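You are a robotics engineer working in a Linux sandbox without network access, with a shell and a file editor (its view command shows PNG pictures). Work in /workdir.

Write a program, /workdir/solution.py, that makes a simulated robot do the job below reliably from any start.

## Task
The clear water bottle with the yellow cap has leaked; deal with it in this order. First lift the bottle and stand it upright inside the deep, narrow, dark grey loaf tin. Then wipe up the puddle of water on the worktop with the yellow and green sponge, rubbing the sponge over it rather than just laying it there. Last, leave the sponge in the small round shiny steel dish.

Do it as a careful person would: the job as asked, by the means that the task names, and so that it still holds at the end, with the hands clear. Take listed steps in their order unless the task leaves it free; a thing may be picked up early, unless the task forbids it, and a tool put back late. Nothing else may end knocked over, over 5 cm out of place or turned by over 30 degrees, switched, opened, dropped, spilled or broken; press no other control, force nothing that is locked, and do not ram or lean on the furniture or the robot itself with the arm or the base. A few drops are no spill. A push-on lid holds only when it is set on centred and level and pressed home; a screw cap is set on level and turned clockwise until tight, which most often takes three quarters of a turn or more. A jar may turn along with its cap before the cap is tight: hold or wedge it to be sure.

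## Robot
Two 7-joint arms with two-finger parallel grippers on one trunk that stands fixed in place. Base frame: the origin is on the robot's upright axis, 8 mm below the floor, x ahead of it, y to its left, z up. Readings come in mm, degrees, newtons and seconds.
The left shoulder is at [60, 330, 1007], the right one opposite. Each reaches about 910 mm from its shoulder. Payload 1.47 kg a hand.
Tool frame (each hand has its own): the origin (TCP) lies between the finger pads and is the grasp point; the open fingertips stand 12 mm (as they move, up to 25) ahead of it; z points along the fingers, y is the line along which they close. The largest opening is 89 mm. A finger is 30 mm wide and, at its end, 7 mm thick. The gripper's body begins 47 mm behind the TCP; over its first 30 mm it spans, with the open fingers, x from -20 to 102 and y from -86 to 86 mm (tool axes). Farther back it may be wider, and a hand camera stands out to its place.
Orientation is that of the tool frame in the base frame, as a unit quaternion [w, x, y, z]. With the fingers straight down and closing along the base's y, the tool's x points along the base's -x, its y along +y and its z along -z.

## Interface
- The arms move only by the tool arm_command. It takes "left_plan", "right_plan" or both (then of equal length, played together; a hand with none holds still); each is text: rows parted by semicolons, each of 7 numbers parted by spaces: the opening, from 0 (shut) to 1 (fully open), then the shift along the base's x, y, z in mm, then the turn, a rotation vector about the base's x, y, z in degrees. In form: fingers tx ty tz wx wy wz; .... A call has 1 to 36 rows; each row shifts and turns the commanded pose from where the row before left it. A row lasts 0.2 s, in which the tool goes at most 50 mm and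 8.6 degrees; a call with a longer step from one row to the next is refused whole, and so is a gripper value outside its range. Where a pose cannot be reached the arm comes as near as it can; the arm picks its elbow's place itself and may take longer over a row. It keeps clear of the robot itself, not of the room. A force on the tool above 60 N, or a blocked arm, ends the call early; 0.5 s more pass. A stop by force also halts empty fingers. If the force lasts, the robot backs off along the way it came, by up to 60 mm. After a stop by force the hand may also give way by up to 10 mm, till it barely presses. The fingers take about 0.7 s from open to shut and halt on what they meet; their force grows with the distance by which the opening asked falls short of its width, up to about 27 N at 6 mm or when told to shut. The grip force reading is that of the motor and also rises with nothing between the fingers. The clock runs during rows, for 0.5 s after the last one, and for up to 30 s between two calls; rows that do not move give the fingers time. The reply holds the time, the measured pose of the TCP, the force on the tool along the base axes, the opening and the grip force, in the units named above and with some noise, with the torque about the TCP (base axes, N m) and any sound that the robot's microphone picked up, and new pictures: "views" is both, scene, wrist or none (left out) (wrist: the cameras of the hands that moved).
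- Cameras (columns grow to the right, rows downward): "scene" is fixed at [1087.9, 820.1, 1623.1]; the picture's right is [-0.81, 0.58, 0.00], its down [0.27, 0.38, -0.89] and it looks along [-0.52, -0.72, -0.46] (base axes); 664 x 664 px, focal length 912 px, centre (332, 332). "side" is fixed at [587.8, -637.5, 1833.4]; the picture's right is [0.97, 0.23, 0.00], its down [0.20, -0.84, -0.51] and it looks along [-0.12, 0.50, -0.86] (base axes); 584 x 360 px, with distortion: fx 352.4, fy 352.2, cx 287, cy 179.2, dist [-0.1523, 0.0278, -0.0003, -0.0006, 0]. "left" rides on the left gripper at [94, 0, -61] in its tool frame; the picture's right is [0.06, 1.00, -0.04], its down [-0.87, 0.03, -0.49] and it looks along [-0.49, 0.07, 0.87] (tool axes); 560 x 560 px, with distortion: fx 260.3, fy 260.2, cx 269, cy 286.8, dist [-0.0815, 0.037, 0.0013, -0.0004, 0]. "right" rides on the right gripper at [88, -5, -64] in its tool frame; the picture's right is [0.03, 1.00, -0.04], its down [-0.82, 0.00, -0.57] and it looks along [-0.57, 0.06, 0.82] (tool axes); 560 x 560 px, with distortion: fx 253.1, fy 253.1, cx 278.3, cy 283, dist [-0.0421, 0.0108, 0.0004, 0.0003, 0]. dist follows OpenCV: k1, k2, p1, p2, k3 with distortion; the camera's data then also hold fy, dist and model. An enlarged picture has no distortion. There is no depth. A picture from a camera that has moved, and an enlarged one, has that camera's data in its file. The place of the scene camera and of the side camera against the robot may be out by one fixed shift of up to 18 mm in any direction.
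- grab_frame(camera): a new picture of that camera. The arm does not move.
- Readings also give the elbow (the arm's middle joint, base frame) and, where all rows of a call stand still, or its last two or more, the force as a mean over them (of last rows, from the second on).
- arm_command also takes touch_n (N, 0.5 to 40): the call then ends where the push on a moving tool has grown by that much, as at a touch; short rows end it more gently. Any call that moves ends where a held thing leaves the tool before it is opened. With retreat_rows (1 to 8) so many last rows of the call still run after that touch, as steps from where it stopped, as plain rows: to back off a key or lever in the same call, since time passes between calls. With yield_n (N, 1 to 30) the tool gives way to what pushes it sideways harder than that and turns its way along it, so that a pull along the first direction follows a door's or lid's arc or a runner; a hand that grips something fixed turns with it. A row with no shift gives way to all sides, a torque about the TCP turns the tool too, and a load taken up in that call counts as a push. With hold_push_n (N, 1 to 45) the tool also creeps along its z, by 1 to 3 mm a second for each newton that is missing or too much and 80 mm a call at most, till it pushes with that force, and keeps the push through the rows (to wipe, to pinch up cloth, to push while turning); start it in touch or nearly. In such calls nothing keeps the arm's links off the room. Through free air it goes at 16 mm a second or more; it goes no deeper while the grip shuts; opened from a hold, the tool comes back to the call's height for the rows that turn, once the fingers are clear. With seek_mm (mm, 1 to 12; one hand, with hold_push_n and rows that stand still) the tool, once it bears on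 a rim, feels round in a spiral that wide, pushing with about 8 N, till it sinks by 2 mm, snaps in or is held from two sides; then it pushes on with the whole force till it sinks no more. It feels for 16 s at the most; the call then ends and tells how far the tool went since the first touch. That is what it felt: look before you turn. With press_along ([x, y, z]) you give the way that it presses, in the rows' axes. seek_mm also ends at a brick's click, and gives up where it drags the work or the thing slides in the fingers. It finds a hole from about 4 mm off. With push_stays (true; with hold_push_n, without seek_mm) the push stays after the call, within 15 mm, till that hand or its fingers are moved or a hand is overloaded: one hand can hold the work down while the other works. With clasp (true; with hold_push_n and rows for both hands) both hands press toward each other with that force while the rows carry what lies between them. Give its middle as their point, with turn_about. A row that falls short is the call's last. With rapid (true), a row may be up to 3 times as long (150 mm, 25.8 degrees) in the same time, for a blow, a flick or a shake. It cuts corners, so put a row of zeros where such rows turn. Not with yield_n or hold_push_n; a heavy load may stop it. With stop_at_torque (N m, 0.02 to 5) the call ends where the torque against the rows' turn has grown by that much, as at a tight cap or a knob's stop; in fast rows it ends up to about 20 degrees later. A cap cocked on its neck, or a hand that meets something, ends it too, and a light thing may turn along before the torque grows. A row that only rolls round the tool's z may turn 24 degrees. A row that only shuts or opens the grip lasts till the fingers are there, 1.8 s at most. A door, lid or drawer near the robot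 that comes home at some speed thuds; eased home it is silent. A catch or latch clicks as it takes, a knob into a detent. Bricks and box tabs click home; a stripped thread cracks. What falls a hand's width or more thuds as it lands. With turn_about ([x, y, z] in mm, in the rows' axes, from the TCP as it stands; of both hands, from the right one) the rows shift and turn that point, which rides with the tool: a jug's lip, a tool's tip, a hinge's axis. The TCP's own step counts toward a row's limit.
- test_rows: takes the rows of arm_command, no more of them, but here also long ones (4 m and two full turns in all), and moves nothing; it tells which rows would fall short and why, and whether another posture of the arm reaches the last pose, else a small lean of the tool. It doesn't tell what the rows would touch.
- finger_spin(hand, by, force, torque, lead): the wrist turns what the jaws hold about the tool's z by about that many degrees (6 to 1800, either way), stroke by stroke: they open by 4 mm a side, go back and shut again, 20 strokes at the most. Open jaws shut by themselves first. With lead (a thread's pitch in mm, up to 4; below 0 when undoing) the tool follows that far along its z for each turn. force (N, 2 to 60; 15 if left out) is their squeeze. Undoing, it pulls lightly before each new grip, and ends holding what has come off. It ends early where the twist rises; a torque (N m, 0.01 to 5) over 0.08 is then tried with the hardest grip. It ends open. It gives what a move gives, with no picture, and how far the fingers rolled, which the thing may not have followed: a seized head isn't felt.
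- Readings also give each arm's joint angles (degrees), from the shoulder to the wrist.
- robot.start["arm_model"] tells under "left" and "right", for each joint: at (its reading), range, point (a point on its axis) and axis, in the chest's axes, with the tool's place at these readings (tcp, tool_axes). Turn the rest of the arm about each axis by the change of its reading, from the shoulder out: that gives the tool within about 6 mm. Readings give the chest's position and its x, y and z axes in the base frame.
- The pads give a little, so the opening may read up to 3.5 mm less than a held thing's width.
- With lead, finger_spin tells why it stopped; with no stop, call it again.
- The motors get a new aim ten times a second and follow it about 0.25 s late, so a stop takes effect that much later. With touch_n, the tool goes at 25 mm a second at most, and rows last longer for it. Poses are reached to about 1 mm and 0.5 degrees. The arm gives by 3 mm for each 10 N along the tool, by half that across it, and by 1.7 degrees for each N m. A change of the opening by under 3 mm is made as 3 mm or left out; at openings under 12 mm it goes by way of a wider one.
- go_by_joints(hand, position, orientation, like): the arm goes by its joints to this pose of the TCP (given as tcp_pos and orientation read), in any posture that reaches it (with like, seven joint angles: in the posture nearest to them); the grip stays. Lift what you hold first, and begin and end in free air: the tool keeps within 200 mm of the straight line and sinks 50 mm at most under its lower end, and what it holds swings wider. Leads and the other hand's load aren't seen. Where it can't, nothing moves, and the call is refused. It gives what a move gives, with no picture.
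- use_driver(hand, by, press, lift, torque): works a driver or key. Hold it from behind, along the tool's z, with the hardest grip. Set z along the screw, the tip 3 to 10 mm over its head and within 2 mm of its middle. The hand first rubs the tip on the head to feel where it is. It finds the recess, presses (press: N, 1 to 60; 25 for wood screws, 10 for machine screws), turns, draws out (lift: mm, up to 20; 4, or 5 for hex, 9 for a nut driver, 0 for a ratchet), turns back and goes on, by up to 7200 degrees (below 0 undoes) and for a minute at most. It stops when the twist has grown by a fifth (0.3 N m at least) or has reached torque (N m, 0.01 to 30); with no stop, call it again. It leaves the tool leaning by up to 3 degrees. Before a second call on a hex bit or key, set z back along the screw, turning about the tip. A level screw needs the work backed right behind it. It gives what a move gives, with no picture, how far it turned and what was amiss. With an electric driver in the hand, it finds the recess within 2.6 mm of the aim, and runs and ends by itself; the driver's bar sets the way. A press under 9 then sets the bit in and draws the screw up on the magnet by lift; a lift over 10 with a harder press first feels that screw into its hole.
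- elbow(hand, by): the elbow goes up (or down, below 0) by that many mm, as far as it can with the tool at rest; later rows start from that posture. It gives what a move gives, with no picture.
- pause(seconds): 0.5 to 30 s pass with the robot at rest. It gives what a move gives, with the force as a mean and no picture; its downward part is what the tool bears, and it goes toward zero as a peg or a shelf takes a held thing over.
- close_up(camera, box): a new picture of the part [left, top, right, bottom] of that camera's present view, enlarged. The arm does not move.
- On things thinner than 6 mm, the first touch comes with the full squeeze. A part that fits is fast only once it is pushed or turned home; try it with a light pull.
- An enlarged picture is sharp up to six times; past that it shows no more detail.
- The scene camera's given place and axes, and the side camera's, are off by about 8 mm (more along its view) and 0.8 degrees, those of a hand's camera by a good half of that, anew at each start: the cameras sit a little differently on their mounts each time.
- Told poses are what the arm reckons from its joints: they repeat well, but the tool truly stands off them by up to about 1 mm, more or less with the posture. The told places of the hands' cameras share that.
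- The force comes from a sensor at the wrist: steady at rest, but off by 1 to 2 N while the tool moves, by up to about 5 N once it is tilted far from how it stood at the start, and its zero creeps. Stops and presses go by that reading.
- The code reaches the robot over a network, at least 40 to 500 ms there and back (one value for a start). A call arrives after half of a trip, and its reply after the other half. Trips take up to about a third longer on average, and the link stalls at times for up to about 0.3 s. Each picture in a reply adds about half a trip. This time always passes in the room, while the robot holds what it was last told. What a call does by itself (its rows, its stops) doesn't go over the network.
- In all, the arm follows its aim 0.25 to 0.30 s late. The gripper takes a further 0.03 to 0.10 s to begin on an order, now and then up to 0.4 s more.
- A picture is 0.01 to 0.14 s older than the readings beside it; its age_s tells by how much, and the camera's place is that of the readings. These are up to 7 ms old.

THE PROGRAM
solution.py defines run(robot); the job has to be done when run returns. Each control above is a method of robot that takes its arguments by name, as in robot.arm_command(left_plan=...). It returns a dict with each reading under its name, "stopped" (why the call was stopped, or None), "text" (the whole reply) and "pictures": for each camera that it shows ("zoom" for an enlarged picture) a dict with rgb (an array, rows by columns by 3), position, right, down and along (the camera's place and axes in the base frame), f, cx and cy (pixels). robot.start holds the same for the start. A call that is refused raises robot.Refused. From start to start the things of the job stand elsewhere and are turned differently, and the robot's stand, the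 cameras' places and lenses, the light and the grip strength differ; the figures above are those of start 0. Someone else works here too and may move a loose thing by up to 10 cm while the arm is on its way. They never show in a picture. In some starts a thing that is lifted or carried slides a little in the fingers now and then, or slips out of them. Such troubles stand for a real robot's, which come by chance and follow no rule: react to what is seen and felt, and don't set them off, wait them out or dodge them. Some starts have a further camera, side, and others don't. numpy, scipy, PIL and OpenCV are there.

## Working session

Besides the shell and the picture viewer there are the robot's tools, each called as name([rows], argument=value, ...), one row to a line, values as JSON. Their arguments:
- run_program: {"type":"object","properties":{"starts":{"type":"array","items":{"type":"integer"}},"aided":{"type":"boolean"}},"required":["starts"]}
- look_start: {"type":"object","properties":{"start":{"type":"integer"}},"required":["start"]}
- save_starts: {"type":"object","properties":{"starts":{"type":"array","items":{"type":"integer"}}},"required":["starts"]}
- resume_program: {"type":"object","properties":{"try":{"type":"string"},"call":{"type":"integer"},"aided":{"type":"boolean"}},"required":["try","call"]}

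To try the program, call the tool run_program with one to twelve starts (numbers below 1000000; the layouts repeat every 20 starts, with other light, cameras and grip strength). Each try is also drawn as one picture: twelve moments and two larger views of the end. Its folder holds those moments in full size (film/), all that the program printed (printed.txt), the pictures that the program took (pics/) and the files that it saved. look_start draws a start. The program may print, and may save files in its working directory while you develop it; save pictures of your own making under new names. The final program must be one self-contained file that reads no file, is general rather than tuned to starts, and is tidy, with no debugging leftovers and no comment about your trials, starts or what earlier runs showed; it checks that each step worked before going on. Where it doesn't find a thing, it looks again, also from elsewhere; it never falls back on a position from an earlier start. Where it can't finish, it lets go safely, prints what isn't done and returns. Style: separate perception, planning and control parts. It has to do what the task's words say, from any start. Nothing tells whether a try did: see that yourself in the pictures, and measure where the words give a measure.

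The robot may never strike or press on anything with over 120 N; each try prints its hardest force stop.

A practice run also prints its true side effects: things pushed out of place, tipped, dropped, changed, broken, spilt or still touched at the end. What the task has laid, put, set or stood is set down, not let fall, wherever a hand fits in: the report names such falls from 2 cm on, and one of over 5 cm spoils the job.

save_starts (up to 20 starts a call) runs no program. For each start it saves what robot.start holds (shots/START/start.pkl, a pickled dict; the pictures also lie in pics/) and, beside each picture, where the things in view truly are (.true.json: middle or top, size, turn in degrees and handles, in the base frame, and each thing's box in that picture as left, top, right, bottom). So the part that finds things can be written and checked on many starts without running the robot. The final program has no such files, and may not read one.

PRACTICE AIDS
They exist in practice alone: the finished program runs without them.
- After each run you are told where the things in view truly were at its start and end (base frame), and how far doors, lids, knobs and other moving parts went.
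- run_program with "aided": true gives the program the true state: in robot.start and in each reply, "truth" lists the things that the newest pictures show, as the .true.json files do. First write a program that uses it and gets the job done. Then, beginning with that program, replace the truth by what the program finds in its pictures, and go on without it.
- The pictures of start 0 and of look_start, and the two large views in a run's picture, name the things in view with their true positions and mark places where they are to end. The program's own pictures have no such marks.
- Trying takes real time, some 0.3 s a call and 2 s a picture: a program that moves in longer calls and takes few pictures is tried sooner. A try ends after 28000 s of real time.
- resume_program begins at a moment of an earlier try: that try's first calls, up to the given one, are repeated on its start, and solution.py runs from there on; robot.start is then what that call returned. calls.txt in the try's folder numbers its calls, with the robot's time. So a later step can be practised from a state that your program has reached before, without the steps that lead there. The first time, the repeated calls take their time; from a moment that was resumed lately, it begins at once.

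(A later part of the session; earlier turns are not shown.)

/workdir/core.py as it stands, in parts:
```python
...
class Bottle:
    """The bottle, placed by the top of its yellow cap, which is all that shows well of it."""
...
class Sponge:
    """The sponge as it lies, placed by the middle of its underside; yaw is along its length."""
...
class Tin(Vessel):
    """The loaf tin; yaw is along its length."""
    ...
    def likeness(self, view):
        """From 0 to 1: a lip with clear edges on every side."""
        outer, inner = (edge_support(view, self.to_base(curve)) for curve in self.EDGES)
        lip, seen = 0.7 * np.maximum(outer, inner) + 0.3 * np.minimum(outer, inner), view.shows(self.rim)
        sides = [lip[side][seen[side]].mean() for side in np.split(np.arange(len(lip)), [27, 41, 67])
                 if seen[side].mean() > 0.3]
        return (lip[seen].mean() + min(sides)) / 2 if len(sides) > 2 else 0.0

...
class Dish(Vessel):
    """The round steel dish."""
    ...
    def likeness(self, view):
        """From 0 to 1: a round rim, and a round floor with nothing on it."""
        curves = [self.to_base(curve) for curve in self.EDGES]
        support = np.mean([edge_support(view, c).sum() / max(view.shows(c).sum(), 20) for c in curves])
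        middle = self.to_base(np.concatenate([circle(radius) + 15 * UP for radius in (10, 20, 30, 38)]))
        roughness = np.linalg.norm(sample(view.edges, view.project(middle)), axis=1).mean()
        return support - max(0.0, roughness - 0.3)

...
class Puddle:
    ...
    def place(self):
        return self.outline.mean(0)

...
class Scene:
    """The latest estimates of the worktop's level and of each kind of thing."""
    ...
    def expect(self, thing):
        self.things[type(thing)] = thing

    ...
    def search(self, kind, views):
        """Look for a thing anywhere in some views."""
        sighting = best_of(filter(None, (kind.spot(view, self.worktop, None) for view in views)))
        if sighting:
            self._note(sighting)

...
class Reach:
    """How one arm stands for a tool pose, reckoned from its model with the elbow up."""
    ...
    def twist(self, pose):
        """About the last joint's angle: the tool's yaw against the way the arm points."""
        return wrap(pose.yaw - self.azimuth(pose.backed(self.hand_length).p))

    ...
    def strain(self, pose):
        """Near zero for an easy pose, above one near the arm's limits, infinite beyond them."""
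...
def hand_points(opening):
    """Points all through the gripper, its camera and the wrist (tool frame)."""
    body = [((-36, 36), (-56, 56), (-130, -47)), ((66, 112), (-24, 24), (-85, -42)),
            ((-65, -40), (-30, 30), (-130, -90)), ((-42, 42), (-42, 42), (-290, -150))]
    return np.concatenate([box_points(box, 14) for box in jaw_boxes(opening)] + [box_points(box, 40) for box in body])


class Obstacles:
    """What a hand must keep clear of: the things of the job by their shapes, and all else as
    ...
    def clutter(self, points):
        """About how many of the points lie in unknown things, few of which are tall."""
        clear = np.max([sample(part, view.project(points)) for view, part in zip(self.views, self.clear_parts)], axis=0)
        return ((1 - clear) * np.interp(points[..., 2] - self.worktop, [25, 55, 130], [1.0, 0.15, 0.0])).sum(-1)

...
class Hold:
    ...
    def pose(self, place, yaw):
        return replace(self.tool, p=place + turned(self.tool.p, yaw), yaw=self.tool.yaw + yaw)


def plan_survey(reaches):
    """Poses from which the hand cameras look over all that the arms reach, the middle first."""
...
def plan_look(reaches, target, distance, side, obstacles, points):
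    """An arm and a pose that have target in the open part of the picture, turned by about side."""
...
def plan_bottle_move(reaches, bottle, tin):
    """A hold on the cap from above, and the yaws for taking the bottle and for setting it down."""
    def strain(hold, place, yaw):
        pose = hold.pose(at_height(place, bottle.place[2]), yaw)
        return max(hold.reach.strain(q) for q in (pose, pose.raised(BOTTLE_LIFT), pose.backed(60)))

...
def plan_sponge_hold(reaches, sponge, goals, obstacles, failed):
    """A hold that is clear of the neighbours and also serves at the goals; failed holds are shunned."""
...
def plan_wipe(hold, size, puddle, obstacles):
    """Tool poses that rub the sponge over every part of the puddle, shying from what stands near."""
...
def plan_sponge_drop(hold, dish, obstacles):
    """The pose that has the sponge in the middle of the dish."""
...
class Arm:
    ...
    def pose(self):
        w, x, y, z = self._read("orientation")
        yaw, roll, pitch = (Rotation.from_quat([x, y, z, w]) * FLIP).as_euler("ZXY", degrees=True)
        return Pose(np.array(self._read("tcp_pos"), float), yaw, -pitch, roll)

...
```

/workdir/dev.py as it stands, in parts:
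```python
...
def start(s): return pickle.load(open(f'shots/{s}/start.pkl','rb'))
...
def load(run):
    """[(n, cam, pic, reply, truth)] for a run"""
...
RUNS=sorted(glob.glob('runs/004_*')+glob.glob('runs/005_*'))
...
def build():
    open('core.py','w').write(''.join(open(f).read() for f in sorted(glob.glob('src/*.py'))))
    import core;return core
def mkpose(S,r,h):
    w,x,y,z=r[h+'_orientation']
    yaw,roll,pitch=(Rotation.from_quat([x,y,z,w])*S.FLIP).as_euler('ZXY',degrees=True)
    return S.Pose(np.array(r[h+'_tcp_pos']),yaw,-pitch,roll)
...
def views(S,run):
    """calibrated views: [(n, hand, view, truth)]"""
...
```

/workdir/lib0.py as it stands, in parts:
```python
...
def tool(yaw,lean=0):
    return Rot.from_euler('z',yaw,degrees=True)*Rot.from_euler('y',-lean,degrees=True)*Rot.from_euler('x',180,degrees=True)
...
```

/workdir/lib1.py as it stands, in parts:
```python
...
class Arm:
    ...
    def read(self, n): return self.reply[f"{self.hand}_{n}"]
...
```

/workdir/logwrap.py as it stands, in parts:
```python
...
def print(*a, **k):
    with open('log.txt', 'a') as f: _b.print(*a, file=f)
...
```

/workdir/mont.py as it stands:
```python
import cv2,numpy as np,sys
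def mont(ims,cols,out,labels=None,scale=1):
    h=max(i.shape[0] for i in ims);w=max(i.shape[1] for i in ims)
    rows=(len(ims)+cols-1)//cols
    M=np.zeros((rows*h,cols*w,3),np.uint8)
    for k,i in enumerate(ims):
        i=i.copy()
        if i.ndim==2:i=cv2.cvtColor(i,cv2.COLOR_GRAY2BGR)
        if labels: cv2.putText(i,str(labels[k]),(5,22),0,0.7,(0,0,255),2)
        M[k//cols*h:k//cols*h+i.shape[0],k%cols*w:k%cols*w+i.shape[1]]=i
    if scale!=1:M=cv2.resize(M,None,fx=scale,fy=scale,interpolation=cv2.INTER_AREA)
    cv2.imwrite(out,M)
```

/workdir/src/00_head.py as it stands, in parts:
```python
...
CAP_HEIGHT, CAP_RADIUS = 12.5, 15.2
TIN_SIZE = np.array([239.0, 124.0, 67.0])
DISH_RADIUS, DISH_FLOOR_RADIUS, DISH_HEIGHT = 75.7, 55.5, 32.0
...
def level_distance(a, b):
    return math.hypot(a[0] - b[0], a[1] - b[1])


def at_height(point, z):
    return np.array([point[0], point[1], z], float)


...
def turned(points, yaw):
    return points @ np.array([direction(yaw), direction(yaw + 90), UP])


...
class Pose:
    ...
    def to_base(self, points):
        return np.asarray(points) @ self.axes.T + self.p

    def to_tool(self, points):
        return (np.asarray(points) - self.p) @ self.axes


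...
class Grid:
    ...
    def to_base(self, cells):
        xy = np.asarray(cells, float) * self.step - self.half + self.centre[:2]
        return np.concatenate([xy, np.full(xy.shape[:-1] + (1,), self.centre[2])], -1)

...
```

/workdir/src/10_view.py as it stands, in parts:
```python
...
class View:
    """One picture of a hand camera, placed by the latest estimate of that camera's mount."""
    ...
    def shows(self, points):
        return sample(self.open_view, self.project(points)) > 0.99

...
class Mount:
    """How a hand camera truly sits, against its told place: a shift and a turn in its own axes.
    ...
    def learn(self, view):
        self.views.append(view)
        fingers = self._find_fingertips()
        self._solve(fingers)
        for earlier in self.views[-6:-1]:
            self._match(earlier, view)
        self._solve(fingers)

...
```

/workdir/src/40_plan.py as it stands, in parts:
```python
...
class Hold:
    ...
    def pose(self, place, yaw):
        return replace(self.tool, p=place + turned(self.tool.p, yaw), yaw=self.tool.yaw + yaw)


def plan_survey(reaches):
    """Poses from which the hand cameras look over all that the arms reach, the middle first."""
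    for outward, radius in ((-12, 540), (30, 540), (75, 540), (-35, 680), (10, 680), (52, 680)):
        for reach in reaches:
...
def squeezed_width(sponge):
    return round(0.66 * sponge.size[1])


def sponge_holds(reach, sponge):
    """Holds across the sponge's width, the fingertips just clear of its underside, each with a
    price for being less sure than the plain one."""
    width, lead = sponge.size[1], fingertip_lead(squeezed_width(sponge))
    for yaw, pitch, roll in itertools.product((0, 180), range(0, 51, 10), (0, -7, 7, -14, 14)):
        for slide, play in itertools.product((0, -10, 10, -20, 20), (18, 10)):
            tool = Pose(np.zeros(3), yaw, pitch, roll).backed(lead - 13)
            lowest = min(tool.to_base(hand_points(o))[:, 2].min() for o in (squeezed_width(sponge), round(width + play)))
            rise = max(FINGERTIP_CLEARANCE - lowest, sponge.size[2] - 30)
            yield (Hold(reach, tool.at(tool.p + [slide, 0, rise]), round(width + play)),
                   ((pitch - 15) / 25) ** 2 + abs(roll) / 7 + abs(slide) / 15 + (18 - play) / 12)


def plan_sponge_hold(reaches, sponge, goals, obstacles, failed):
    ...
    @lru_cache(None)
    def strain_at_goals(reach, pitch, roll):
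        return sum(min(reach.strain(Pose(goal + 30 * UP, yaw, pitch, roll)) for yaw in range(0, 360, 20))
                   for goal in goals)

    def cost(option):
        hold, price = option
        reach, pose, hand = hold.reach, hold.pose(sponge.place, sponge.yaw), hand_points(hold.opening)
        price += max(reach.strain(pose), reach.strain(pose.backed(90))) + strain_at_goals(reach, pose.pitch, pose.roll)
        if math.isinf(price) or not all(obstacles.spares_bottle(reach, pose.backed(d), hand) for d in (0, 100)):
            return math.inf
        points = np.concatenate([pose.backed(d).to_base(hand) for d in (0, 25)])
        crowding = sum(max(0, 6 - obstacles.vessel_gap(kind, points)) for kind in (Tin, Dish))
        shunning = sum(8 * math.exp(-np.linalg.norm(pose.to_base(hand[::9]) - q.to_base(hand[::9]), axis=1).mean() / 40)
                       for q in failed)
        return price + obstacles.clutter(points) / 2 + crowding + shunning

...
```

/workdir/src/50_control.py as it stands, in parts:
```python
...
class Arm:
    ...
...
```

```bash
        return self._view_of(self.robot.grab_frame(camera=self.hand))

    @staticmethod
    def _rows(poses):
        return np.array([[*(b.p - a.p), *(b.rotation * a.rotation.inv()).as_rotvec(degrees=True)]
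                         for a, b in zip(poses, poses[1:])])

    def _send(self, rows, **options):
        """Run rows of shifts and turns; gives why they were stopped, if they were."""
        fingers = self.asked_opening / FULL_OPENING
        for first in range(0, len(rows), self.MOST_ROWS):
            plan = "; ".join(" ".join(f"{value:.3f}" for value in (fingers, *row))
                             for row in rows[first:first + self.MOST_ROWS])
            self.readings = self.robot.arm_command(**{f"{self.hand}_plan": plan}, **options)
            if self.load is not None and not self.grips_something:
                self.load = None
                raise Setback("it slipped out of the fingers")
            if self.readings["stopped"]:
                return self.readings["stopped"]
        return None

    def _rows_to(self, goal, step, ramp):
        def rows(fractions):
            return self._rows(self.reach.between(self.pose, goal, fractions, self._read("joint angles")[6]))

        shift, turn = np.linalg.norm(rows(np.linspace(0, 1, 11)).reshape(-1, 2, 3), axis=2).max(0)
        count = max(1, math.ceil(10 * max(shift / step, turn / self.MOST_TURN)))
        speeds = np.convolve(np.ones(count), np.ones(min(ramp, count) + 1))
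        return rows(np.r_[0, np.cumsum(speeds) / speeds.sum()])

    def is_at(self, pose):
        row = self._rows([self.pose, pose])[0]
        return np.linalg.norm(row[:3]) < 1.5 and np.linalg.norm(row[3:]) < 1

    def move(self, goal, step=40.0):
        """Go through free air, easing in and out, at most step mm a row."""
        stopped = None if self.is_at(goal) else self._send(self._rows_to(goal, step, 3))
        if stopped:
            raise Setback(stopped)

    def feel_toward(self, goal, step=5.0):
        """Go slowly till the goal or a touch; gives the way that was left at a touch, else None."""
        touched = self._send(self._rows_to(goal, step, 0), touch_n=TOUCH_FORCE)
        return np.linalg.norm(self.pose.p - goal.p) if touched else None

    def rub(self, poses):
        """Follow poses over the worktop while pressing down on it."""
        start = self.pose
        lead_in = np.linspace(start.p, poses[0].p, 2 + int(level_distance(start.p, poses[0].p) / 8))[:-1]
        steps = np.diff([*lead_in, *(pose.p for pose in poses)], axis=0)[:, :2]
        stopped = self._send(np.pad(steps, ((0, 0), (0, 4))), hold_push_n=WIPE_FORCE, press_along=[0, 0, -1])
        if stopped:
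            raise Setback(stopped)

    def open_to(self, opening):
        self.load = None
        if abs(opening - self.asked_opening) > 1:
            self.asked_opening = opening
            self._send(np.zeros((2, 6)))

    def grip(self, opening, solid):
        """Close on a thing that has these points."""
        self.open_to(opening)
        if not self.grips_something:
            raise Setback("the fingers closed on nothing")
        self.load = self.pose.to_tool(solid)

E
cat > src/60_job.py <<'E'

# ======================================================================================
# The job
# ======================================================================================

class Job:
    ATTEMPTS = 6

    def __init__(self, robot):
        self.robot, self.scene = robot, Scene()
        self.arms = {hand: Arm(robot, hand) for hand in ("left", "right")}
        self.arm = self.arms["left"]
        self.reaches = [arm.reach for arm in self.arms.values()]
        self.hold = self.taken_at = self.sponge_size = None
        self.failed_grasps = []

    # ---- Moving about and looking

    def travel(self, reach, goal):
        """Bring an arm to a pose; the other one makes room first."""
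        if reach is not self.arm.reach:
            self.travel(self.arm.reach, self.arm.reach.rest_pose)
            self.arm = self.arms[reach.hand]
        for stop in plan_route(reach, self.arm.pose, goal, Obstacles(self.scene), self.arm.points):
            self.arm.move(stop, 40.0 if self.arm.load is None else 28.0)

    def look(self):
        self.scene.views.append(self.arm.look())
        return self.scene.views[-1]

    def free_reaches(self):
        return self.reaches if self.arm.load is None else [self.arm.reach]

    def look_at(self, target, distance, side=0, reach=None):
        reaches = [reach] if reach else self.free_reaches()
        self.travel(*plan_look(reaches, target, distance, side, Obstacles(self.scene), self.arm.points))
        return self.look()

    def overviews(self):
        for reach, pose in plan_survey(self.free_reaches()):
            self.travel(reach, pose)
            yield self.look()

    def survey(self, *kinds):
        """Look over the worktop till each of these things has been seen."""
        overviews = self.overviews()
        while missing := [kind for kind in kinds if kind not in self.scene]:
            views = list(itertools.islice(overviews, 2))
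            if not views:
                raise Setback(f"the {missing[0].__name__.lower()} is nowhere to be seen")
            for kind in (Bottle, Tin, Sponge, Puddle, Dish):
                if kind not in self.scene:
                    self.scene.search(kind, views)

    def inspect(self, kind, distance, reach=None):
        """Look closely at a thing, from other sides too if need be; if it is gone, forget it."""
        self.survey(kind)
        for side, farther in ((0, 0), (60, 70), (-60, 70)):
            if self.scene.relocate(kind, self.look_at(self.scene[kind].place, distance + farther, side, reach)):
                return self.scene[kind]
        self.scene.forget(kind)
        raise Setback(f"the {kind.__name__.lower()} is not where it was")

    def confirm(self, kind):
        if not self.scene.triangulate(kind, self.look()):
            raise Setback(f"the {kind.__name__.lower()} is not where it was")
        return self.scene[kind]

    # ---- The bottle

    def take_bottle(self):
        """Grip the cap from above and lift; gives the yaw for setting the bottle down."""
        self.survey(Bottle, Tin)
        reach = plan_bottle_move(self.reaches, self.scene[Bottle], self.scene[Tin])[0].reach
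        tin, bottle = self.inspect(Tin, 290, reach), self.inspect(Bottle, 130, reach)
        self.hold, yaw, final_yaw = plan_bottle_move([reach], bottle, tin)
        self.arm.move(self.hold.pose(bottle.place, yaw).backed(65))
        if self.arm.feel_toward(self.hold.pose(self.confirm(Bottle).place, yaw)):
            raise Setback("the fingers met something on their way to the cap")
        bottle = self.confirm(Bottle)
        self.taken_at = self.hold.pose(bottle.place, yaw)
        self.arm.move(self.taken_at, 4.0)
        self.arm.grip(0, bottle.body)
        self.arm.move(self.taken_at.raised(BOTTLE_LIFT), 16.0)
        return final_yaw

    def carry_over_tin(self, yaw):
        """Bring the lifted bottle over the tin, following it if it moves."""
        top = self.taken_at.p[2] + CAP_GRIP_DEPTH + BOTTLE_LIFT
        short = 0
        for _ in range(5):
            pose = self.hold.pose(at_height(self.scene[Tin].place - short * direction(yaw), top), yaw)
            self.arm.move(pose, 24.0)
            found = self.scene.relocate(Tin, self.look())
            if found and level_distance(pose.p, self.scene[Tin].place) < 4:
                return
            short = 0 if found else short + 40
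        raise Setback("the tin is not where it was")

    def stand_bottle_in_tin(self):
        self.carry_over_tin(self.take_bottle())
        left = self.arm.feel_toward(self.arm.pose.raised(-BOTTLE_LIFT - 20), 3.5)
        if left is None or left > 55 or not self.scene[Tin].shows_in(self.look()):
            raise Setback("the bottle did not come down on the tin's floor")
        self.arm.open_to(FULL_OPENING)
        self.scene.expect(Bottle(self.arm.pose.p + CAP_GRIP_DEPTH * UP))
        self.arm.move(self.arm.pose.backed(80), 20.0)
        self.check_bottle()

    def check_bottle(self):
        bottle, tin = self.inspect(Bottle, 130, self.arm.reach), self.scene[Tin]
        if not tin.shows_in(self.scene.views[-1]) or tin.distance(at_height(bottle.place, tin.place[2])) > -20:
            raise Setback("the bottle is not in the tin")

    # ---- The sponge

    def take_sponge(self, *goal_kinds):
        self.survey(Sponge, *goal_kinds)
        goals = [self.inspect(kind, 260).place for kind in goal_kinds]
        self.inspect(Sponge, 240)
        self.look_at(self.scene[Sponge].place, 200, 60 * np.sign(self.arm.reach.shoulder[1]), self.arm.reach)
        sponge = self.confirm(Sponge)
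        if self.sponge_size is None:
            self.scene.worktop = sponge.place[2]
        self.hold = hold = plan_sponge_hold(self.reaches, sponge, goals, Obstacles(self.scene), self.failed_grasps)
        self.travel(hold.reach, hold.pose(sponge.place, sponge.yaw).backed(90))
        sponge = self.confirm(Sponge)
        self.taken_at, self.sponge_size = hold.pose(sponge.place, sponge.yaw), sponge.size
        self.arm.open_to(hold.opening)
        self.arm.move(self.taken_at.backed(80))
        if (self.arm.feel_toward(self.taken_at) or 0) > 5:
            self.failed_grasps.append(self.taken_at)
            raise Setback("the hand met something on its way to the sponge")
        if not sponge.shows_in(self.arm.look()):
            raise Setback("the sponge is not between the fingers")
        self.arm.grip(squeezed_width(sponge), sponge.solid)
        self.arm.move(self.arm.pose.raised(15), 8.0)

    def wipe_puddle(self):
        if self.arm.load is None:
            self.take_sponge(Dish, Puddle)
        puddle, reach = self.scene[Puddle], self.hold.reach
        poses = plan_wipe(self.hold, self.sponge_size, puddle, Obstacles(self.scene))
        middle = min(poses, key=lambda pose: level_distance(pose.p, puddle.place))
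        self.travel(reach, middle.backed(60))
        left = self.arm.feel_toward(middle.backed(12)) or self.arm.feel_toward(middle.raised(-15), 3.0)
        if left is None or left > 35:
            raise Setback("the sponge did not come down on the worktop")
        self.arm.rub(poses + poses[::-1] + [middle])
        self.arm.move(self.arm.pose.raised(15), 8.0)
        wet = puddle.wet_share(self.look_at(puddle.place, 150))
        print("wet", wet)
        if wet > 0.03:
            raise Setback("the worktop is still wet")

    def leave_sponge_in_dish(self):
        if self.arm.load is None:
            self.take_sponge(Dish)
        dish = self.inspect(Dish, 160)
        drop = plan_sponge_drop(self.hold, dish, Obstacles(self.scene))
        self.travel(self.hold.reach, drop.raised(50))
        if not dish.shows_in(self.look()):
            raise Setback("the dish is not where it was")
        left = self.arm.feel_toward(drop.raised(-15), 3.0)
        if left is None or left > 35 or not dish.shows_in(self.arm.look()):
            raise Setback("the sponge did not come down on the dish's floor")
        self.arm.open_to(self.hold.opening)
        self.scene.expect(replace(self.scene[Sponge], place=dish.place))
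        self.arm.move(self.arm.pose.raised(45), 15.0)
        self.arm.open_to(FULL_OPENING)
        sponge = self.inspect(Sponge, 200, self.arm.reach)
        if not dish.shows_in(self.scene.views[-1]) or level_distance(sponge.place, dish.place) > 22:
            raise Setback("the sponge is not well within the dish")

    # ---- The whole

    def let_go(self):
        """Set what is held back down where it was taken, and lift the open hand clear."""
        if self.arm.load is not None:
            self.arm.move(self.arm.pose.at(at_height(self.arm.pose.p, self.taken_at.p[2] + BOTTLE_LIFT)), 16.0)
            self.arm.move(self.taken_at.raised(BOTTLE_LIFT), 24.0)
            self.arm.feel_toward(self.taken_at.raised(-10), 3.5)
        self.arm.open_to(self.hold.opening if self.hold else FULL_OPENING)
        self.arm.move(self.arm.pose.backed_to(self.scene.worktop + BOTTLE_HEIGHT + 70), 25.0)
        self.arm.open_to(FULL_OPENING)

    def persist(self, step):
        """Try a step till it has worked; tells whether it has."""
        for _ in range(self.ATTEMPTS):
            try:
                step()
                return True
            except (Setback, self.robot.Refused) as setback:
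                print(f"Setback: {setback}")
                if self.arm.load is None or self.sponge_size is None:
                    self.let_go()
        return False

    def run(self):
        steps = {"stand the bottle in the tin": self.stand_bottle_in_tin,
                 "wipe up the puddle": self.wipe_puddle,
                 "leave the sponge in the dish": self.leave_sponge_in_dish}
        self.arms["right"].move(self.arms["right"].reach.rest_pose)
        undone = list(itertools.dropwhile(lambda name: self.persist(steps[name]), steps))
        self.let_go()
        self.travel(self.arm.reach, self.arm.reach.rest_pose)
        print("Not done: " + "; ".join(undone) if undone else "Done.")


def run(robot):
    Job(robot).run()
E
python - <<'E'
s=open('src/00_head.py').read()
s=s.replace("from functools import cached_property","from functools import cached_property, lru_cache")
s=s.replace("FULL_OPENING = 89.0\n","""FULL_OPENING = 89.0
CAP_GRIP_DEPTH = 8.0
BOTTLE_LIFT = 88.0
FINGERTIP_CLEARANCE = 7.0
TOUCH_FORCE, WIPE_FORCE = 3.5, 5.0
""")
open('src/00_head.py','w').write(s)
E
cat > logwrap.py <<'E'


# ---- practice only ----
class _Log:
    def __init__(s, robot):
        s._r = robot; s.start = robot.start; s.Refused = robot.Refused; s.n = 0; s.T = {}; s.rec = []
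        s._note('start', {}, robot.start)
    def _note(s, name, k, r):
        s.rec.append((s.n, name, {a: b for a, b in k.items()}, {a: ({c: {e: f for e, f in p.items() if e != 'rgb'} for c, p in b.items()} if a == 'pictures' else b) for a, b in r.items() if a != 'text'}))
        h = 'left' if ('left_plan' in k or k.get('camera') == 'left' or k.get('hand') == 'left') else 'right'
        if name in ('arm_command', 'go_by_joints', 'pause', 'elbow'):
            o = {a: b for a, b in k.items() if 'plan' not in a and a != 'press_along'}
            w, x, y, z = r[h + '_orientation']
            e = (Rotation.from_quat([x, y, z, w]) * FLIP).as_euler('ZXY', degrees=True)
            print('#', s.n, r['time'], h[0], r[h + '_tcp_pos'], 'ypr %.0f %.0f %.0f' % (e[0], -e[2], e[1]), 'F', r[h + '_ft_force'], 'o', r[h + '_opening'], r[h + '_grip_force'], 'J', *[int(v) for v in r[h + '_joint angles']], *o, (r['stopped'] or '')[:110], *[(a, b) for a, b in r.items() if 'sound' in a or 'heard' in a])
        elif name != 'start':
            print('#', s.n, name, k.get('camera'))
        for t in r.get('truth') or []:
            old = s.T.get(t['name'])
            if old and (np.linalg.norm(np.subtract(old['centre'], t['centre'])) > 1.9 or abs(old.get('tilt', 0) - t.get('tilt', 0)) > 1) and t['name'] != 'lid':
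                print('#    ->', t['name'], t['centre'], t.get('yaw'), t.get('tilt'))
            s.T[t['name']] = t
    def __getattr__(s, name):
        f = getattr(s._r, name)
        def call(**k):
            r = f(**k); s.n += 1; s._note(name, k, r); return r
        return call
import builtins as _b
def print(*a, **k):
    with open('log.txt', 'a') as f: _b.print(*a, file=f)
    if a and str(a[0]).startswith(('Not done', 'Done', 'Trace', 'Setback')): _b.print(*a)
def _spy(name):
    f = getattr(Scene, name)
    def g(self, kind, *a):
        r = f(self, kind, *a); t = self.things.get(kind); s = self.sightings.get(kind)
        print('   ', name, kind.__name__, r, t and np.round(t.place, 1), *[np.round(getattr(t, k), 2) for k in ('yaw', 'tilt', 'scale', 'size') if hasattr(t, k)], 'merit', s and round(float(s[-1].merit), 3))
        return r
    setattr(Scene, name, g)
for _n in ('search', 'relocate', 'triangulate'): _spy(_n)
_run = run
def run(robot):
    import pickle, traceback
    robot = _Log(robot)
    try:
        globals().get('_prelude', lambda r: None)(robot)
        _run(robot)
    except Exception:
        print(traceback.format_exc())
    pickle.dump(robot.rec, open('rec.pkl', 'wb'))
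E
cat > mk.sh <<'E'
cd /workdir; cat src/*.py > core.py; cat core.py logwrap.py $1 > solution.py; python -m pyflakes core.py 2>/dev/null; python -c "import solution"; wc -l core.py
E
sh mk.sh; python --version
```

```text
1387 core.py
Python 3.13.15Traceback (most recent call last):
  File "<string>", line 1, in <module>
    import solution
  File "/workdir/solution.py", line 639, in <module>
    class Tin(Vessel):
    ...<22 lines>...
            return np.maximum((np.abs(own[..., :2]) - TIN_SIZE[:2] / 2 + taper).max(-1), own[..., 2] - TIN_SIZE[2])
  File "/workdir/solution.py", line 641, in Tin
    RIM, FLOOR = tin_ring(0.5), tin_ring(TIN_TAPER, 0)
                                         ^^^^^^^^^
NameError: name 'TIN_TAPER' is not defined
```

run_program(starts=[0,10], aided=true)

```text
start 0: the program crashed; ended at 0 s after 0 calls; force stops 0; side effects: sponge was laid on the spill, not wiped over it; picture: runs/006_start0/film.png
truly, at the start (base frame, mm): water bottle middle [544.0, -491.0, 1021.0], turned 51.0 degrees; loaf tin middle [559.0, -154.0, 956.0], turned -1.0 degrees; sponge middle [743.0, 88.0, 939.0]; steel parts dish middle [569.0, 178.0, 938.0], turned 178.0 degrees; lid middle [544.0, -491.0, 1112.0], turned 51.0 degrees
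truly, at the end (base frame, mm): water bottle middle [544.0, -491.0, 1021.0], turned 51.0 degrees; loaf tin middle [559.0, -154.0, 956.0], turned -1.0 degrees; sponge middle [743.0, 88.0, 939.0]; steel parts dish middle [569.0, 178.0, 938.0], turned 178.0 degrees; lid middle [544.0, -491.0, 1112.0], turned 51.0 degrees
Traceback (most recent call last):
  File "solution.py", line 639, in <module>
    class Tin(Vessel):
  File "solution.py", line 641, in Tin
    RIM, FLOOR = tin_ring(0.5), tin_ring(TIN_TAPER, 0)
                                         ^^^^^^^^^
NameError: name 'TIN_TAPER' is not defined

start 10: the program crashed; ended at 0 s after 0 calls; force stops 0; side effects: sponge was laid on the spill, not wiped over it; picture: runs/006_start10/film.png
truly, at the start (base frame, mm): water bottle middle [455.0, -399.0, 1013.0], turned -142.0 degrees; loaf tin middle [526.0, -179.0, 947.0], turned -8.0 degrees; sponge middle [820.0, 45.0, 930.0]; steel parts dish middle [446.0, 151.0, 930.0], turned -163.0 degrees; lid middle [455.0, -399.0, 1104.0], turned -142.0 degrees
truly, at the end (base frame, mm): water bottle middle [455.0, -399.0, 1013.0], turned -142.0 degrees; loaf tin middle [526.0, -179.0, 947.0], turned -8.0 degrees; sponge middle [820.0, 45.0, 930.0]; steel parts dish middle [446.0, 151.0, 930.0], turned -163.0 degrees; lid middle [455.0, -399.0, 1104.0], turned -142.0 degrees
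Traceback (most recent call last):
  File "solution.py", line 639, in <module>
    class Tin(Vessel):
  File "solution.py", line 641, in Tin
    RIM, FLOOR = tin_ring(0.5), tin_ring(TIN_TAPER, 0)
                                         ^^^^^^^^^
NameError: name 'TIN_TAPER' is not defined
```

```bash
cd /workdir && export OMP_NUM_THREADS=1 OPENBLAS_NUM_THREADS=1 && sed -i 's/^TIN_SIZE = np.array(\[239.0, 124.0, 67.0\])/TIN_SIZE, TIN_TAPER = np.array([239.0, 124.0, 67.0]), 15.0/' src/00_head.py && sh mk.sh && cat > t_plan.py <<'E'
from dev import *
import time
S=build()
for run in RUNS[int(sys.argv[1])::2]:
    k=int(run.split('start')[-1])%20;st=start(k);V=views(S,run);T=V[-1][3];T0=[t for n,h,v,t in V if n<30][-1]
    R=[S.Reach(st,h) for h in('left','right')];sc=S.Scene();z0=sc.worktop=T['loaf tin']['foot_top_z'][0]
    t=T['loaf tin'];sc.expect(S.Tin(S.at_height(t['centre'],z0),t['yaw'],t['size'][0]/239))
    sc.expect(S.Dish(S.at_height(T['steel parts dish']['centre'],z0)))
    b=T0['water bottle'];b=S.Bottle(np.array([*b['centre'][:2],b['foot_top_z'][1]+3.3]))
    t0=time.time();h,y0,y1=S.plan_bottle_move(R,b,sc[S.Tin]);out=f'{k} B {h.reach.hand[0]} p{h.tool.pitch} {y0} {y1} ({time.time()-t0:.1f})'
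    sc.expect(S.Bottle(S.at_height(t['centre'],b.place[2])))
    sc.views=[v for n,h,v,t in V if 12<n<24]
    sc.search(S.Sponge,sc.views);sc.search(S.Puddle,[v for n,h,v,t in V if 0<n<12])
    sp=sc[S.Sponge];O=S.Obstacles(sc);t0=time.time()
    H=S.plan_sponge_hold(R,sp,[sc[S.Dish].place,sc[S.Puddle].place],O,[]);q=H.pose(sp.place,sp.yaw)
    out+=f' | S {H.reach.hand[0]} tw{H.reach.twist(q):.0f} p{q.pitch} r{q.roll} {H.tool.p} o{H.opening} st{H.reach.strain(q):.1f} cl{O.clutter(q.to_base(S.hand_points(H.opening))):.1f} ({time.time()-t0:.1f})';t0=time.time()
    W=S.plan_wipe(H,sp.size,sc[S.Puddle],O);P=np.array([w.p for w in W])
    out+=f' | W tw{H.reach.twist(W[0]):.0f} n{len(W)} len{np.linalg.norm(np.diff(P,axis=0),axis=1).sum():.0f} max{np.linalg.norm(np.diff(P,axis=0),axis=1).max():.0f} {np.ptp(P,axis=0)[:2]} ({time.time()-t0:.1f})'
    D=S.plan_sponge_drop(H,sc[S.Dish],O);out+=f' | D tw{H.reach.twist(D):.0f} st{H.reach.strain(D):.1f}';t0=time.time()
    r,q=S.plan_look(R,sp.place,240,0,O,S.hand_points(89));out+=f' | L {r.hand[0]} p{q.pitch} tw{r.twist(q):.0f} z{q.p[2]-z0:.0f}({time.time()-t0:.1f})'
    print(out)
print([round(r.strain(q),1) for r,q in S.plan_survey(R)])
E
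python t_plan.py 0 > o1 2>&1 & sleep 1; python t_plan.py 1 >o2 2>&1; wait; cat o1 o2
```

```text
1387 core.py
12 B r p15 330 30 (0.3) | S l tw41 p30 r0 [-5.3  0.  35. ] o82 st0.2 cl0.1 (0.9) | W tw-56 n100 len528 max17 [48.8 35. ] (2.8) | D tw31 st0.5 | L l p20 tw0 z215(0.0)
4 B l p30 345 0 (0.3) | S l tw9 p10 r0 [-1.9  0.  32.9] o81 st0.0 cl2.0 (1.0) | W tw-3 n103 len632 max22 [55.8 50.4] (2.6) | D tw-4 st0.0 | L l p20 tw0 z215(0.0)
1 B r p15 0 30 (0.4) | S l tw-8 p20 r0 [ 3.7 -0.  34.4] o82 st0.6 cl0.6 (1.0) | W tw-20 n102 len630 max25 [48.8 56. ] (3.0) | D tw6 st0.1 | L l p20 tw0 z216(0.0)
15 B r p15 345 30 (0.4) | S l tw79 p20 r0 [-3.7  0.  34.4] o82 st0.6 cl0.1 (1.2) | W tw-23 n107 len664 max20 [47.2 66.3] (2.9) | D tw3 st0.0 | L l p20 tw0 z216(0.0)
2 B r p15 330 15 (0.4) | S l tw-22 p10 r7 [ 1.9  1.3 36.6] o82 st0.0 cl1.1 (1.2) | W tw-12 n99 len602 max21 [47.2 53.9] (2.2) | D tw9 st0.0 | L l p20 tw0 z216(0.0)
10 B r p15 345 15 (0.2) | S l tw-64 p30 r14 [25.3  2.2 41.9] o82 st1.6 cl6.6 (0.5) | W tw-66 n95 len552 max15 [41.8 57.6] (1.7) | D tw-131 st1.7 | L l p30 tw0 z193(0.0)
5 B r p15 345 30 (0.2) | S l tw51 p20 r0 [-3.7  0.  34.4] o81 st0.3 cl0.1 (0.7) | W tw-1 n102 len624 max25 [46.8 66.3] (1.7) | D tw8 st0.0 | L l p20 tw0 z215(0.0)
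7 B r p15 345 30 (0.2) | S l tw-5 p20 r0 [ 3.7 -0.  34.4] o82 st0.0 cl0.3 (0.5) | W tw-21 n102 len612 max22 [48.4 61.2] (1.7) | D tw-1 st0.0 | L l p20 tw0 z216(0.0)
[np.float64(0.0), np.float64(0.0), np.float64(0.0), np.float64(0.0), np.float64(0.0), np.float64(0.0), np.float64(0.0), np.float64(0.0), np.float64(0.0), np.float64(0.0), np.float64(0.0), np.float64(0.0)]
19 B r p15 330 15 (0.4) | S l tw86 p20 r-7 [-3.7  1.2 38.1] o81 st1.0 cl0.2 (1.0) | W tw5 n98 len596 max26 [47.1 59.3] (2.7) | D tw-6 st0.0 | L l p20 tw0 z215(0.0)
8 B r p15 270 345 (0.3) | S r tw-34 p20 r0 [ 3.7 -0.  34.4] o74 st0.1 cl2.9 (0.7) | W tw-20 n96 len566 max13 [45.5 55.8] (1.6) | D tw-12 st0.1 | L r p20 tw0 z216(0.0)
11 B r p15 345 30 (0.3) | S l tw-70 p20 r14 [ 3.7  2.5 41.3] o81 st0.7 cl0.6 (0.6) | W tw6 n94 len550 max10 [41.7 56. ] (1.9) | D tw2 st0.0 | L l p20 tw0 z215(0.0)
16 B r p15 0 30 (0.4) | S l tw-91 p10 r0 [ 1.9 -0.  32.9] o81 st0.8 cl0.2 (1.2) | W tw-7 n95 len550 max15 [47.1 34.8] (2.7) | D tw-4 st0.0 | L l p20 tw0 z215(0.0)
3 B r p15 330 15 (0.3) | S l tw-9 p20 r14 [ 3.7  2.4 41.3] o74 st0.5 cl1.6 (0.9) | W tw-7 n105 len653 max32 [42.  61.7] (2.6) | D tw11 st0.0 | L l p20 tw0 z215(0.0)
0 B r p15 345 15 (0.2) | S l tw-80 p10 r14 [ 1.9  2.5 39.9] o82 st0.8 cl0.1 (0.5) | W tw7 n100 len585 max21 [48.8 49. ] (1.8) | D tw-7 st0.0 | L l p20 tw0 z215(0.0)
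6 B r p15 345 15 (0.2) | S l tw-0 p10 r7 [ 1.9  1.3 36.6] o82 st0.0 cl1.7 (0.8) | W tw-26 n104 len632 max32 [43.6 67.1] (1.7) | D tw10 st0.0 | L l p20 tw0 z215(0.0)
9 B r p15 0 30 (0.2) | S l tw-44 p20 r0 [ 3.7 -0.  34.4] o82 st0.2 cl0.2 (0.6) | W tw16 n108 len673 max28 [46.6 67.8] (1.7) | D tw-4 st0.1 | L l p20 tw0 z216(0.0)
[np.float64(0.0), np.float64(0.0), np.float64(0.0), np.float64(0.0), np.float64(0.0), np.float64(0.0), np.float64(0.0), np.float64(0.0), np.float64(0.0), np.float64(0.0), np.float64(0.0), np.float64(0.0)]
```

```bash
cd /workdir && python - <<'E'
s=open('src/40_plan.py').read()
s=s.replace("+ abs(roll) / 7 +","+ (roll / 6) ** 2 +")
s=s.replace('''        return replace(self.tool, p=place + turned(self.tool.p, yaw), yaw=self.tool.yaw + yaw)
''','''        return replace(self.tool, p=place + turned(self.tool.p, yaw), yaw=self.tool.yaw + yaw)

    def squared(self):
        """The hold once the pads have turned the thing square to themselves."""
        return replace(self, tool=replace(self.tool, p=self.tool.p * [1, 0, 1], roll=0.0))
''')
s=s.replace("def strain_at_goals(reach, pitch, roll):","def strain_at_goals(reach, pitch):").replace("yaw, pitch, roll)) for yaw in range(0, 360, 20))\n                   for goal in goals)","yaw, pitch)) for yaw in range(0, 360, 20)) for goal in goals)").replace("strain_at_goals(reach, pose.pitch, pose.roll)","strain_at_goals(reach, pose.pitch)")
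open('src/40_plan.py','w').write(s)
s=open('src/60_job.py').read()
s=s.replace('''        self.arm.grip(squeezed_width(sponge), sponge.solid)
''','''        self.arm.grip(squeezed_width(sponge), sponge.solid)
        self.hold = hold.squared()
''')
open('src/60_job.py','w').write(s)
s=open('src/50_control.py').read()
s=s.replace('''        start = self.pose
        lead_in = np.linspace(start.p, poses[0].p, 2 + int(level_distance(start.p, poses[0].p) / 8))[:-1]
        steps = np.diff([*lead_in, *(pose.p for pose in poses)], axis=0)[:, :2]
''','''        places = np.array([pose.p[:2] for pose in (self.pose, *poses)])
        covered = np.r_[0, np.cumsum(np.linalg.norm(np.diff(places, axis=0), axis=1))]
        steps = np.diff([np.interp(np.arange(0, covered[-1] + 9, 9), covered, column) for column in places.T]).T
''')
open('src/50_control.py','w').write(s)
E
sh mk.sh
```

```text
1391 core.py
```

run_program(starts=[0,10], aided=true)

```text
start 0: the program ran to its end; ended at 309 s after 158 calls; force stops 0; side effects: sponge was laid on the spill, not wiped over it; picture: runs/007_start0/film.png
truly, at the start (base frame, mm): water bottle middle [544.0, -491.0, 1021.0], turned 51.0 degrees; loaf tin middle [559.0, -154.0, 956.0], turned -1.0 degrees; sponge middle [743.0, 88.0, 939.0]; steel parts dish middle [569.0, 178.0, 938.0], turned 178.0 degrees; lid middle [544.0, -491.0, 1112.0], turned 51.0 degrees
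truly, at the end (base frame, mm): water bottle middle [554.0, -492.0, 1021.0], turned 62.0 degrees; loaf tin middle [557.0, -138.0, 956.0], turned 0.0 degrees; sponge middle [743.0, 88.0, 939.0]; steel parts dish middle [569.0, 178.0, 938.0], turned 178.0 degrees; lid middle [554.0, -492.0, 1112.0], turned 62.0 degrees; baking tray middle [533.0, -473.0, 932.0], turned -95.0 degrees
truly, parts that move: multimeter dial turns from 0 (shut) to 120 (open) degrees: 0 at the start, 0 to 0 on the way, 0 at the end
Setback: the tin is not where it was
Setback: the tin is not where it was
Setback: the tin is not where it was
Setback: the tin is not where it was
Setback: the tin is not where it was
Setback: the tin is not where it was
Not done: stand the bottle in the tin; wipe up the puddle; leave the sponge in the dish

start 10: the program ran to its end; ended at 315 s after 141 calls; force stops 0; side effects: sponge was laid on the spill, not wiped over it; picture: runs/007_start10/film.png
truly, at the start (base frame, mm): water bottle middle [455.0, -399.0, 1013.0], turned -142.0 degrees; loaf tin middle [526.0, -179.0, 947.0], turned -8.0 degrees; sponge middle [820.0, 45.0, 930.0]; steel parts dish middle [446.0, 151.0, 930.0], turned -163.0 degrees; lid middle [455.0, -399.0, 1104.0], turned -142.0 degrees
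truly, at the end (base frame, mm): water bottle middle [455.0, -398.0, 1013.0], turned -144.0 degrees; loaf tin middle [526.0, -179.0, 947.0], turned -8.0 degrees; sponge middle [820.0, 45.0, 930.0]; steel parts dish middle [446.0, 151.0, 930.0], turned -163.0 degrees; lid middle [455.0, -398.0, 1104.0], turned -144.0 degrees; baking tray middle [499.0, -482.0, 923.0], turned -92.0 degrees
truly, parts that move: multimeter dial turns from 0 (shut) to 120 (open) degrees: 0 at the start, 0 to 0 on the way, 0 at the end
Setback: the tin is not where it was
Setback: the tin is not where it was
Setback: the tin is not where it was
Setback: the tin is not where it was
Setback: it slipped out of the fingers
Setback: the tin is not where it was
Not done: stand the bottle in the tin; wipe up the puddle; leave the sponge in the dish
```

```bash
cd /workdir && head -52 runs/007_start0/log.txt | cut -c1-200; grep -n -- '-> loaf' -B4 runs/007_start0/log.txt | cut -c1-200|tail -12; grep -B9 -A12 slipped runs/007_start10/log.txt | cut -c1-250
```

```text
# 1 6.8 r [320.2, -480.3, 1265.7] ypr -30 -0 -0 F [0.2, 0.1, 0.0] o 88.8 0.1 J 11 -24 -24 85 -11 116 13 
# 2 12.5 l [418.9, 253.3, 1285.6] ypr -12 25 -0 F [-0.2, 0.8, -0.8] o 88.8 0.1 J 5 -29 3 99 3 85 -2 
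# 3 grab_frame left
# 4 16.1 l [319.9, 480.1, 1266.3] ypr 30 0 0 F [0.0, -0.1, 0.6] o 88.8 0.1 J -10 -21 -12 86 -5 114 6 
# 5 18.8 r [418.6, -253.7, 1285.7] ypr 12 25 0 F [0.1, -0.2, -0.1] o 88.8 0.0 J 26 -30 -8 100 -6 85 5 
# 6 grab_frame right
    search Bottle None [ 536.9 -466.8 1140.7] 1.02 merit 0.04
    search Tin None [ 559.1 -165.5  914. ] -1.65 1.01 merit 0.256
    search Sponge None [747.2  82.3 913.8] 83.69 [93.11 63.15 31.94] merit 0.027
    search Puddle None [576.4  11.1 914. ] merit 0.037
    search Dish None [570.7 175.2 914. ] 0.0 1.02 merit 0.14
# 7 24.3 r [446.9, -202.7, 1178.9] ypr 18 20 -0 F [0.2, 0.1, 0.1] o 88.8 0.1 J 28 -27 -7 114 -4 72 3 
# 8 grab_frame right
    relocate Tin True [ 561.4 -153.4  914. ] -1.65 1.02 merit 0.175
# 9 28.0 r [447.9, -441.3, 1245.9] ypr -16 20 -0 F [0.4, 0.2, 0.3] o 88.8 0.0 J 14 -25 -19 99 -12 84 9 
# 10 grab_frame right
    relocate Bottle True [ 544.4 -491.4 1114. ] 1.01 merit 0.048
# 11 30.8 r [527.8, -487.3, 1168.9] ypr -15 15 -0 F [0.1, 0.0, 0.2] o 88.8 0.0 J 13 -8 -29 96 -4 76 0 
# 12 grab_frame right
    triangulate Bottle True [ 543.8 -491.2 1114.1] 0.99 merit 0.048
# 13 34.6 r [542.7, -490.5, 1106.3] ypr -15 15 0 F [0.0, 0.1, 0.5] o 88.8 0.0 J 13 -7 -29 105 -2 65 -1 touch_n 
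# 14 grab_frame right
    triangulate Bottle True [ 543.8 -490.5 1115.5] 1.0 merit 0.035
# 15 36.4 r [544.7, -490.7, 1107.6] ypr -15 15 -0 F [0.2, -0.2, 0.1] o 88.8 0.1 J 13 -6 -29 104 -3 66 -1 
# 16 38.0 r [544.6, -490.7, 1107.5] ypr -15 15 -0 F [0.0, -0.1, 0.1] o 29.6 26.7 J 13 -6 -29 104 -3 66 -1 
# 17 40.5 r [544.4, -490.7, 1195.5] ypr -15 15 -0 F [0.3, 0.1, -4.3] o 29.6 26.9 J 12 -2 -29 86 0 81 -2 
#    -> water bottle [544.0, -491.0, 1109.0] 51.0 0
# 18 44.8 r [560.7, -153.2, 1195.2] ypr 15 15 0 F [0.2, 0.1, -4.1] o 29.6 26.8 J 28 2 -9 81 0 81 4 
#    -> water bottle [561.0, -153.0, 1103.0] 82.0 0
# 19 grab_frame right
    relocate Tin False [ 561.4 -153.4  914. ] -1.65 1.02 merit 0.175
# 20 46.8 r [522.7, -163.7, 1195.7] ypr 15 15 -0 F [0.1, 0.0, -4.4] o 29.6 27.0 J 29 -5 -8 90 -2 81 6 
#    -> water bottle [522.0, -164.0, 1103.0] 82.0 0
# 21 grab_frame right
    relocate Tin True [ 558.2 -153.9  914. ] -1.25 1.02 merit 0.195
# 22 49.1 r [558.1, -154.1, 1195.4] ypr 15 15 0 F [-0.4, -0.3, -4.1] o 29.6 26.5 J 28 1 -8 82 -1 81 5 
#    -> water bottle [558.0, -155.0, 1103.0] 82.0 0
# 23 grab_frame right
    relocate Tin True [ 562.4 -144.8  914. ] 173.0 1.01 merit 0.002
# 24 50.9 r [562.2, -145.1, 1195.2] ypr 15 15 -0 F [0.1, -0.1, -4.3] o 29.6 27.2 J 29 2 -8 80 -1 81 5 
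#    -> water bottle [563.0, -145.0, 1103.0] 82.0 0
# 25 grab_frame right
    relocate Tin False [ 562.4 -144.8  914. ] 173.0 1.01 merit 0.002
# 26 53.0 r [524.0, -154.5, 1195.3] ypr 15 14 0 F [0.1, 0.0, -4.3] o 29.6 26.8 J 29 -4 -7 88 -2 81 7 
#    -> water bottle [523.0, -154.0, 1103.0] 82.0 1
# 27 grab_frame right
    relocate Tin True [ 557.8 -154.4  914. ] -0.85 1.02 merit 0.184
Setback: the tin is not where it was
# 28 58.4 r [543.5, -491.2, 1195.7] ypr -15 15 0 F [0.1, -0.3, -4.1] o 29.6 27.3 J 8 -3 -26 87 0 80 -3 
#    -> water bottle [544.0, -491.0, 1103.0] 52.0 0
# 29 64.4 r [544.1, -490.5, 1113.9] ypr -15 15 0 F [0.2, 0.2, -2.2] o 29.6 27.2 J 8 -6 -25 103 -2 66 -1 touch_n stopped in row 27 (right hand): the force on the tool changed by as much as was asked; t
#    -> water bottle [545.0, -490.0, 1021.0] 51.0 0
runs/007_start0/log.txt:160:#    -> loaf tin [557.0, -138.0, 956.0] 0.0 0
# 109 244.9 r [439.7, -393.0, 1159.2] ypr -15 15 -0 F [-0.6, 0.2, 0.2] o 88.7 0.1 J 17 -30 -17 116 -13 78 16 
# 110 grab_frame right
    triangulate Bottle True [ 455.2 -397.6 1107.3] 0.99 merit 0.042
# 111 249.2 r [454.5, -397.7, 1099.2] ypr -15 15 -0 F [-0.3, 0.0, 0.4] o 88.7 0.0 J 16 -29 -19 125 -13 68 16 touch_n 
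# 112 grab_frame right
    triangulate Bottle True [ 455.5 -397.  1107.4] 1.02 merit 0.037
# 113 252.0 r [454.5, -397.5, 1099.7] ypr -15 15 -0 F [-0.4, 0.2, 0.3] o 29.2 19.7 J 16 -29 -19 125 -14 68 16 
# 114 254.0 r [454.9, -397.1, 1165.9] ypr -15 15 0 F [-0.6, 0.3, 0.7] o 0.0 16.2 J 18 -27 -19 112 -12 78 15 stopped in row 7 (right hand): the held thing left the tool; the commanded pose is now the measured one
#    -> water bottle [454.0, -399.0, 1013.0] -144.0 0
Setback: it slipped out of the fingers
# 115 256.1 r [454.9, -397.0, 1165.9] ypr -15 15 0 F [-0.2, 0.3, 0.5] o 88.7 0.0 J 18 -27 -19 112 -12 78 15 
# 116 257.6 r [451.5, -396.2, 1177.5] ypr -15 15 1 F [-1.0, 0.1, 0.4] o 88.7 0.0 J 18 -27 -19 110 -12 80 15 
# 117 260.4 r [413.7, -215.9, 1179.8] ypr 18 20 -0 F [-0.8, 0.1, 0.2] o 88.7 0.1 J 31 -34 -8 118 -7 75 6 
# 118 grab_frame right
    relocate Tin True [ 526.5 -178.9  914. ] 172.15 1.0 merit 0.21
# 119 264.5 r [363.8, -381.7, 1211.3] ypr -10 20 0 F [-0.6, -0.2, 0.1] o 88.7 0.0 J 17 -45 -13 118 -14 86 15 
# 120 grab_frame right
    relocate Bottle True [ 452.8 -399.  1114. ] 1.01 merit 0.054
# 121 267.5 r [437.2, -394.6, 1168.7] ypr -15 15 -0 F [-0.4, 0.0, -0.2] o 88.7 0.1 J 17 -30 -17 114 -13 80 16 
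# 122 grab_frame right
    triangulate Bottle True [ 453.9 -399.3 1106.8] 1.02 merit 0.045
# 123 272.2 r [453.5, -399.2, 1098.5] ypr -15 15 -0 F [-0.5, 0.5, -0.1] o 88.7 0.1 J 16 -29 -19 125 -13 68 16 touch_n grep: -B4: No such file or directory
```

```bash
cd /workdir && sed -n 150,162p runs/007_start0/log.txt | cut -c1-200; cat >> dev.py <<'E'
def replay(S,run,upto=10**9):
    """views of a solution run: {n: (hand, view, truth)}"""
    M={h:S.Mount() for h in('left','right')};out={}
    for n,h,p,r,T in load(run):
        if h not in M or n>upto: continue
        q=mkpose(S,r,h);ld=None;o=r[h+'_opening']
        if 25<o<35: ld=q.to_tool(S.Bottle(q.p+[0,0,8]).body)
        if 36<o<55: ld=q.to_tool(S.Sponge(q.p-[0,0,34],q.yaw,S.SPONGE_SIZE).solid)
        v=S.View(p,q,o,M[h],ld)
        if o>87 and len(M[h].views)<7: M[h].learn(v)
        out[n if n else h]=(h,v,T)
    return out
def show(run,ns,cols=4,size=420):
    D={n:p for n,h,p,r,T in load(run) if h in('left','right')}
    ns=[n for n in (ns or D) if n in D]
    mont([cv2.resize(D[n]['rgb'][...,::-1],(size,size),interpolation=cv2.INTER_AREA) for n in ns],cols,'v/a.png',ns)
E
export OMP_NUM_THREADS=1 OPENBLAS_NUM_THREADS=1; rm v/a.png; python - <<'E'
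from dev import *
S=build();V=replay(S,'runs/007_start0',28);ims=[]
for n in(14,19,21):
    v=V[n][1];im=v.rgb[...,::-1].copy();im[cv2.Canny((v.open_view*255).astype(np.uint8),1,2)>0]=(0,0,255);ims.append(im)
    t=S.Tin(np.array([559,-154,922.]),-1,1.0);print(v.shows(t.rim).mean(),v.shows(t.to_base(.8*t.FLOOR)).mean(),t.likeness(v))
mont(ims,3,'v/a.png')
E
```

```text
    triangulate Bottle True [ 548.  -487.8 1114.7] 1.0 merit 0.049
# 89 176.4 r [548.2, -487.1, 1106.4] ypr -15 15 -0 F [-0.1, 0.0, 0.0] o 88.8 0.0 J -2 -5 -14 104 -1 65 -1 touch_n 
# 90 grab_frame right
    triangulate Bottle True [ 548.  -487.9 1115.8] 1.02 merit 0.036
# 91 177.9 r [547.6, -487.8, 1107.7] ypr -15 15 0 F [0.3, 0.1, -0.1] o 88.8 0.1 J -2 -5 -14 103 0 66 -2 
# 92 179.6 r [547.6, -487.8, 1107.8] ypr -15 15 0 F [0.0, -0.1, 0.2] o 29.6 27.0 J -2 -5 -14 103 0 66 -2 
# 93 182.1 r [548.8, -487.6, 1195.7] ypr -15 15 -0 F [0.0, -0.1, -4.2] o 30.0 27.1 J -2 -1 -14 85 0 80 -2 
#    -> water bottle [550.0, -489.0, 1083.0] 54.0 1
# 94 186.4 r [560.2, -152.2, 1195.5] ypr 15 15 0 F [0.0, -0.2, -4.1] o 30.0 26.9 J 15 1 4 81 -1 81 5 
#    -> water bottle [562.0, -152.0, 1082.0] 84.0 0
#    -> loaf tin [557.0, -138.0, 956.0] 0.0 0
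# 95 grab_frame right
    relocate Tin False [ 560.4 -152.9  914. ] -1.45 1.02 merit 0.177
0.025 0.325 0.0
0.6625 0.4375 0.783929328178167
0.725 0.625 0.7911373564057662
```

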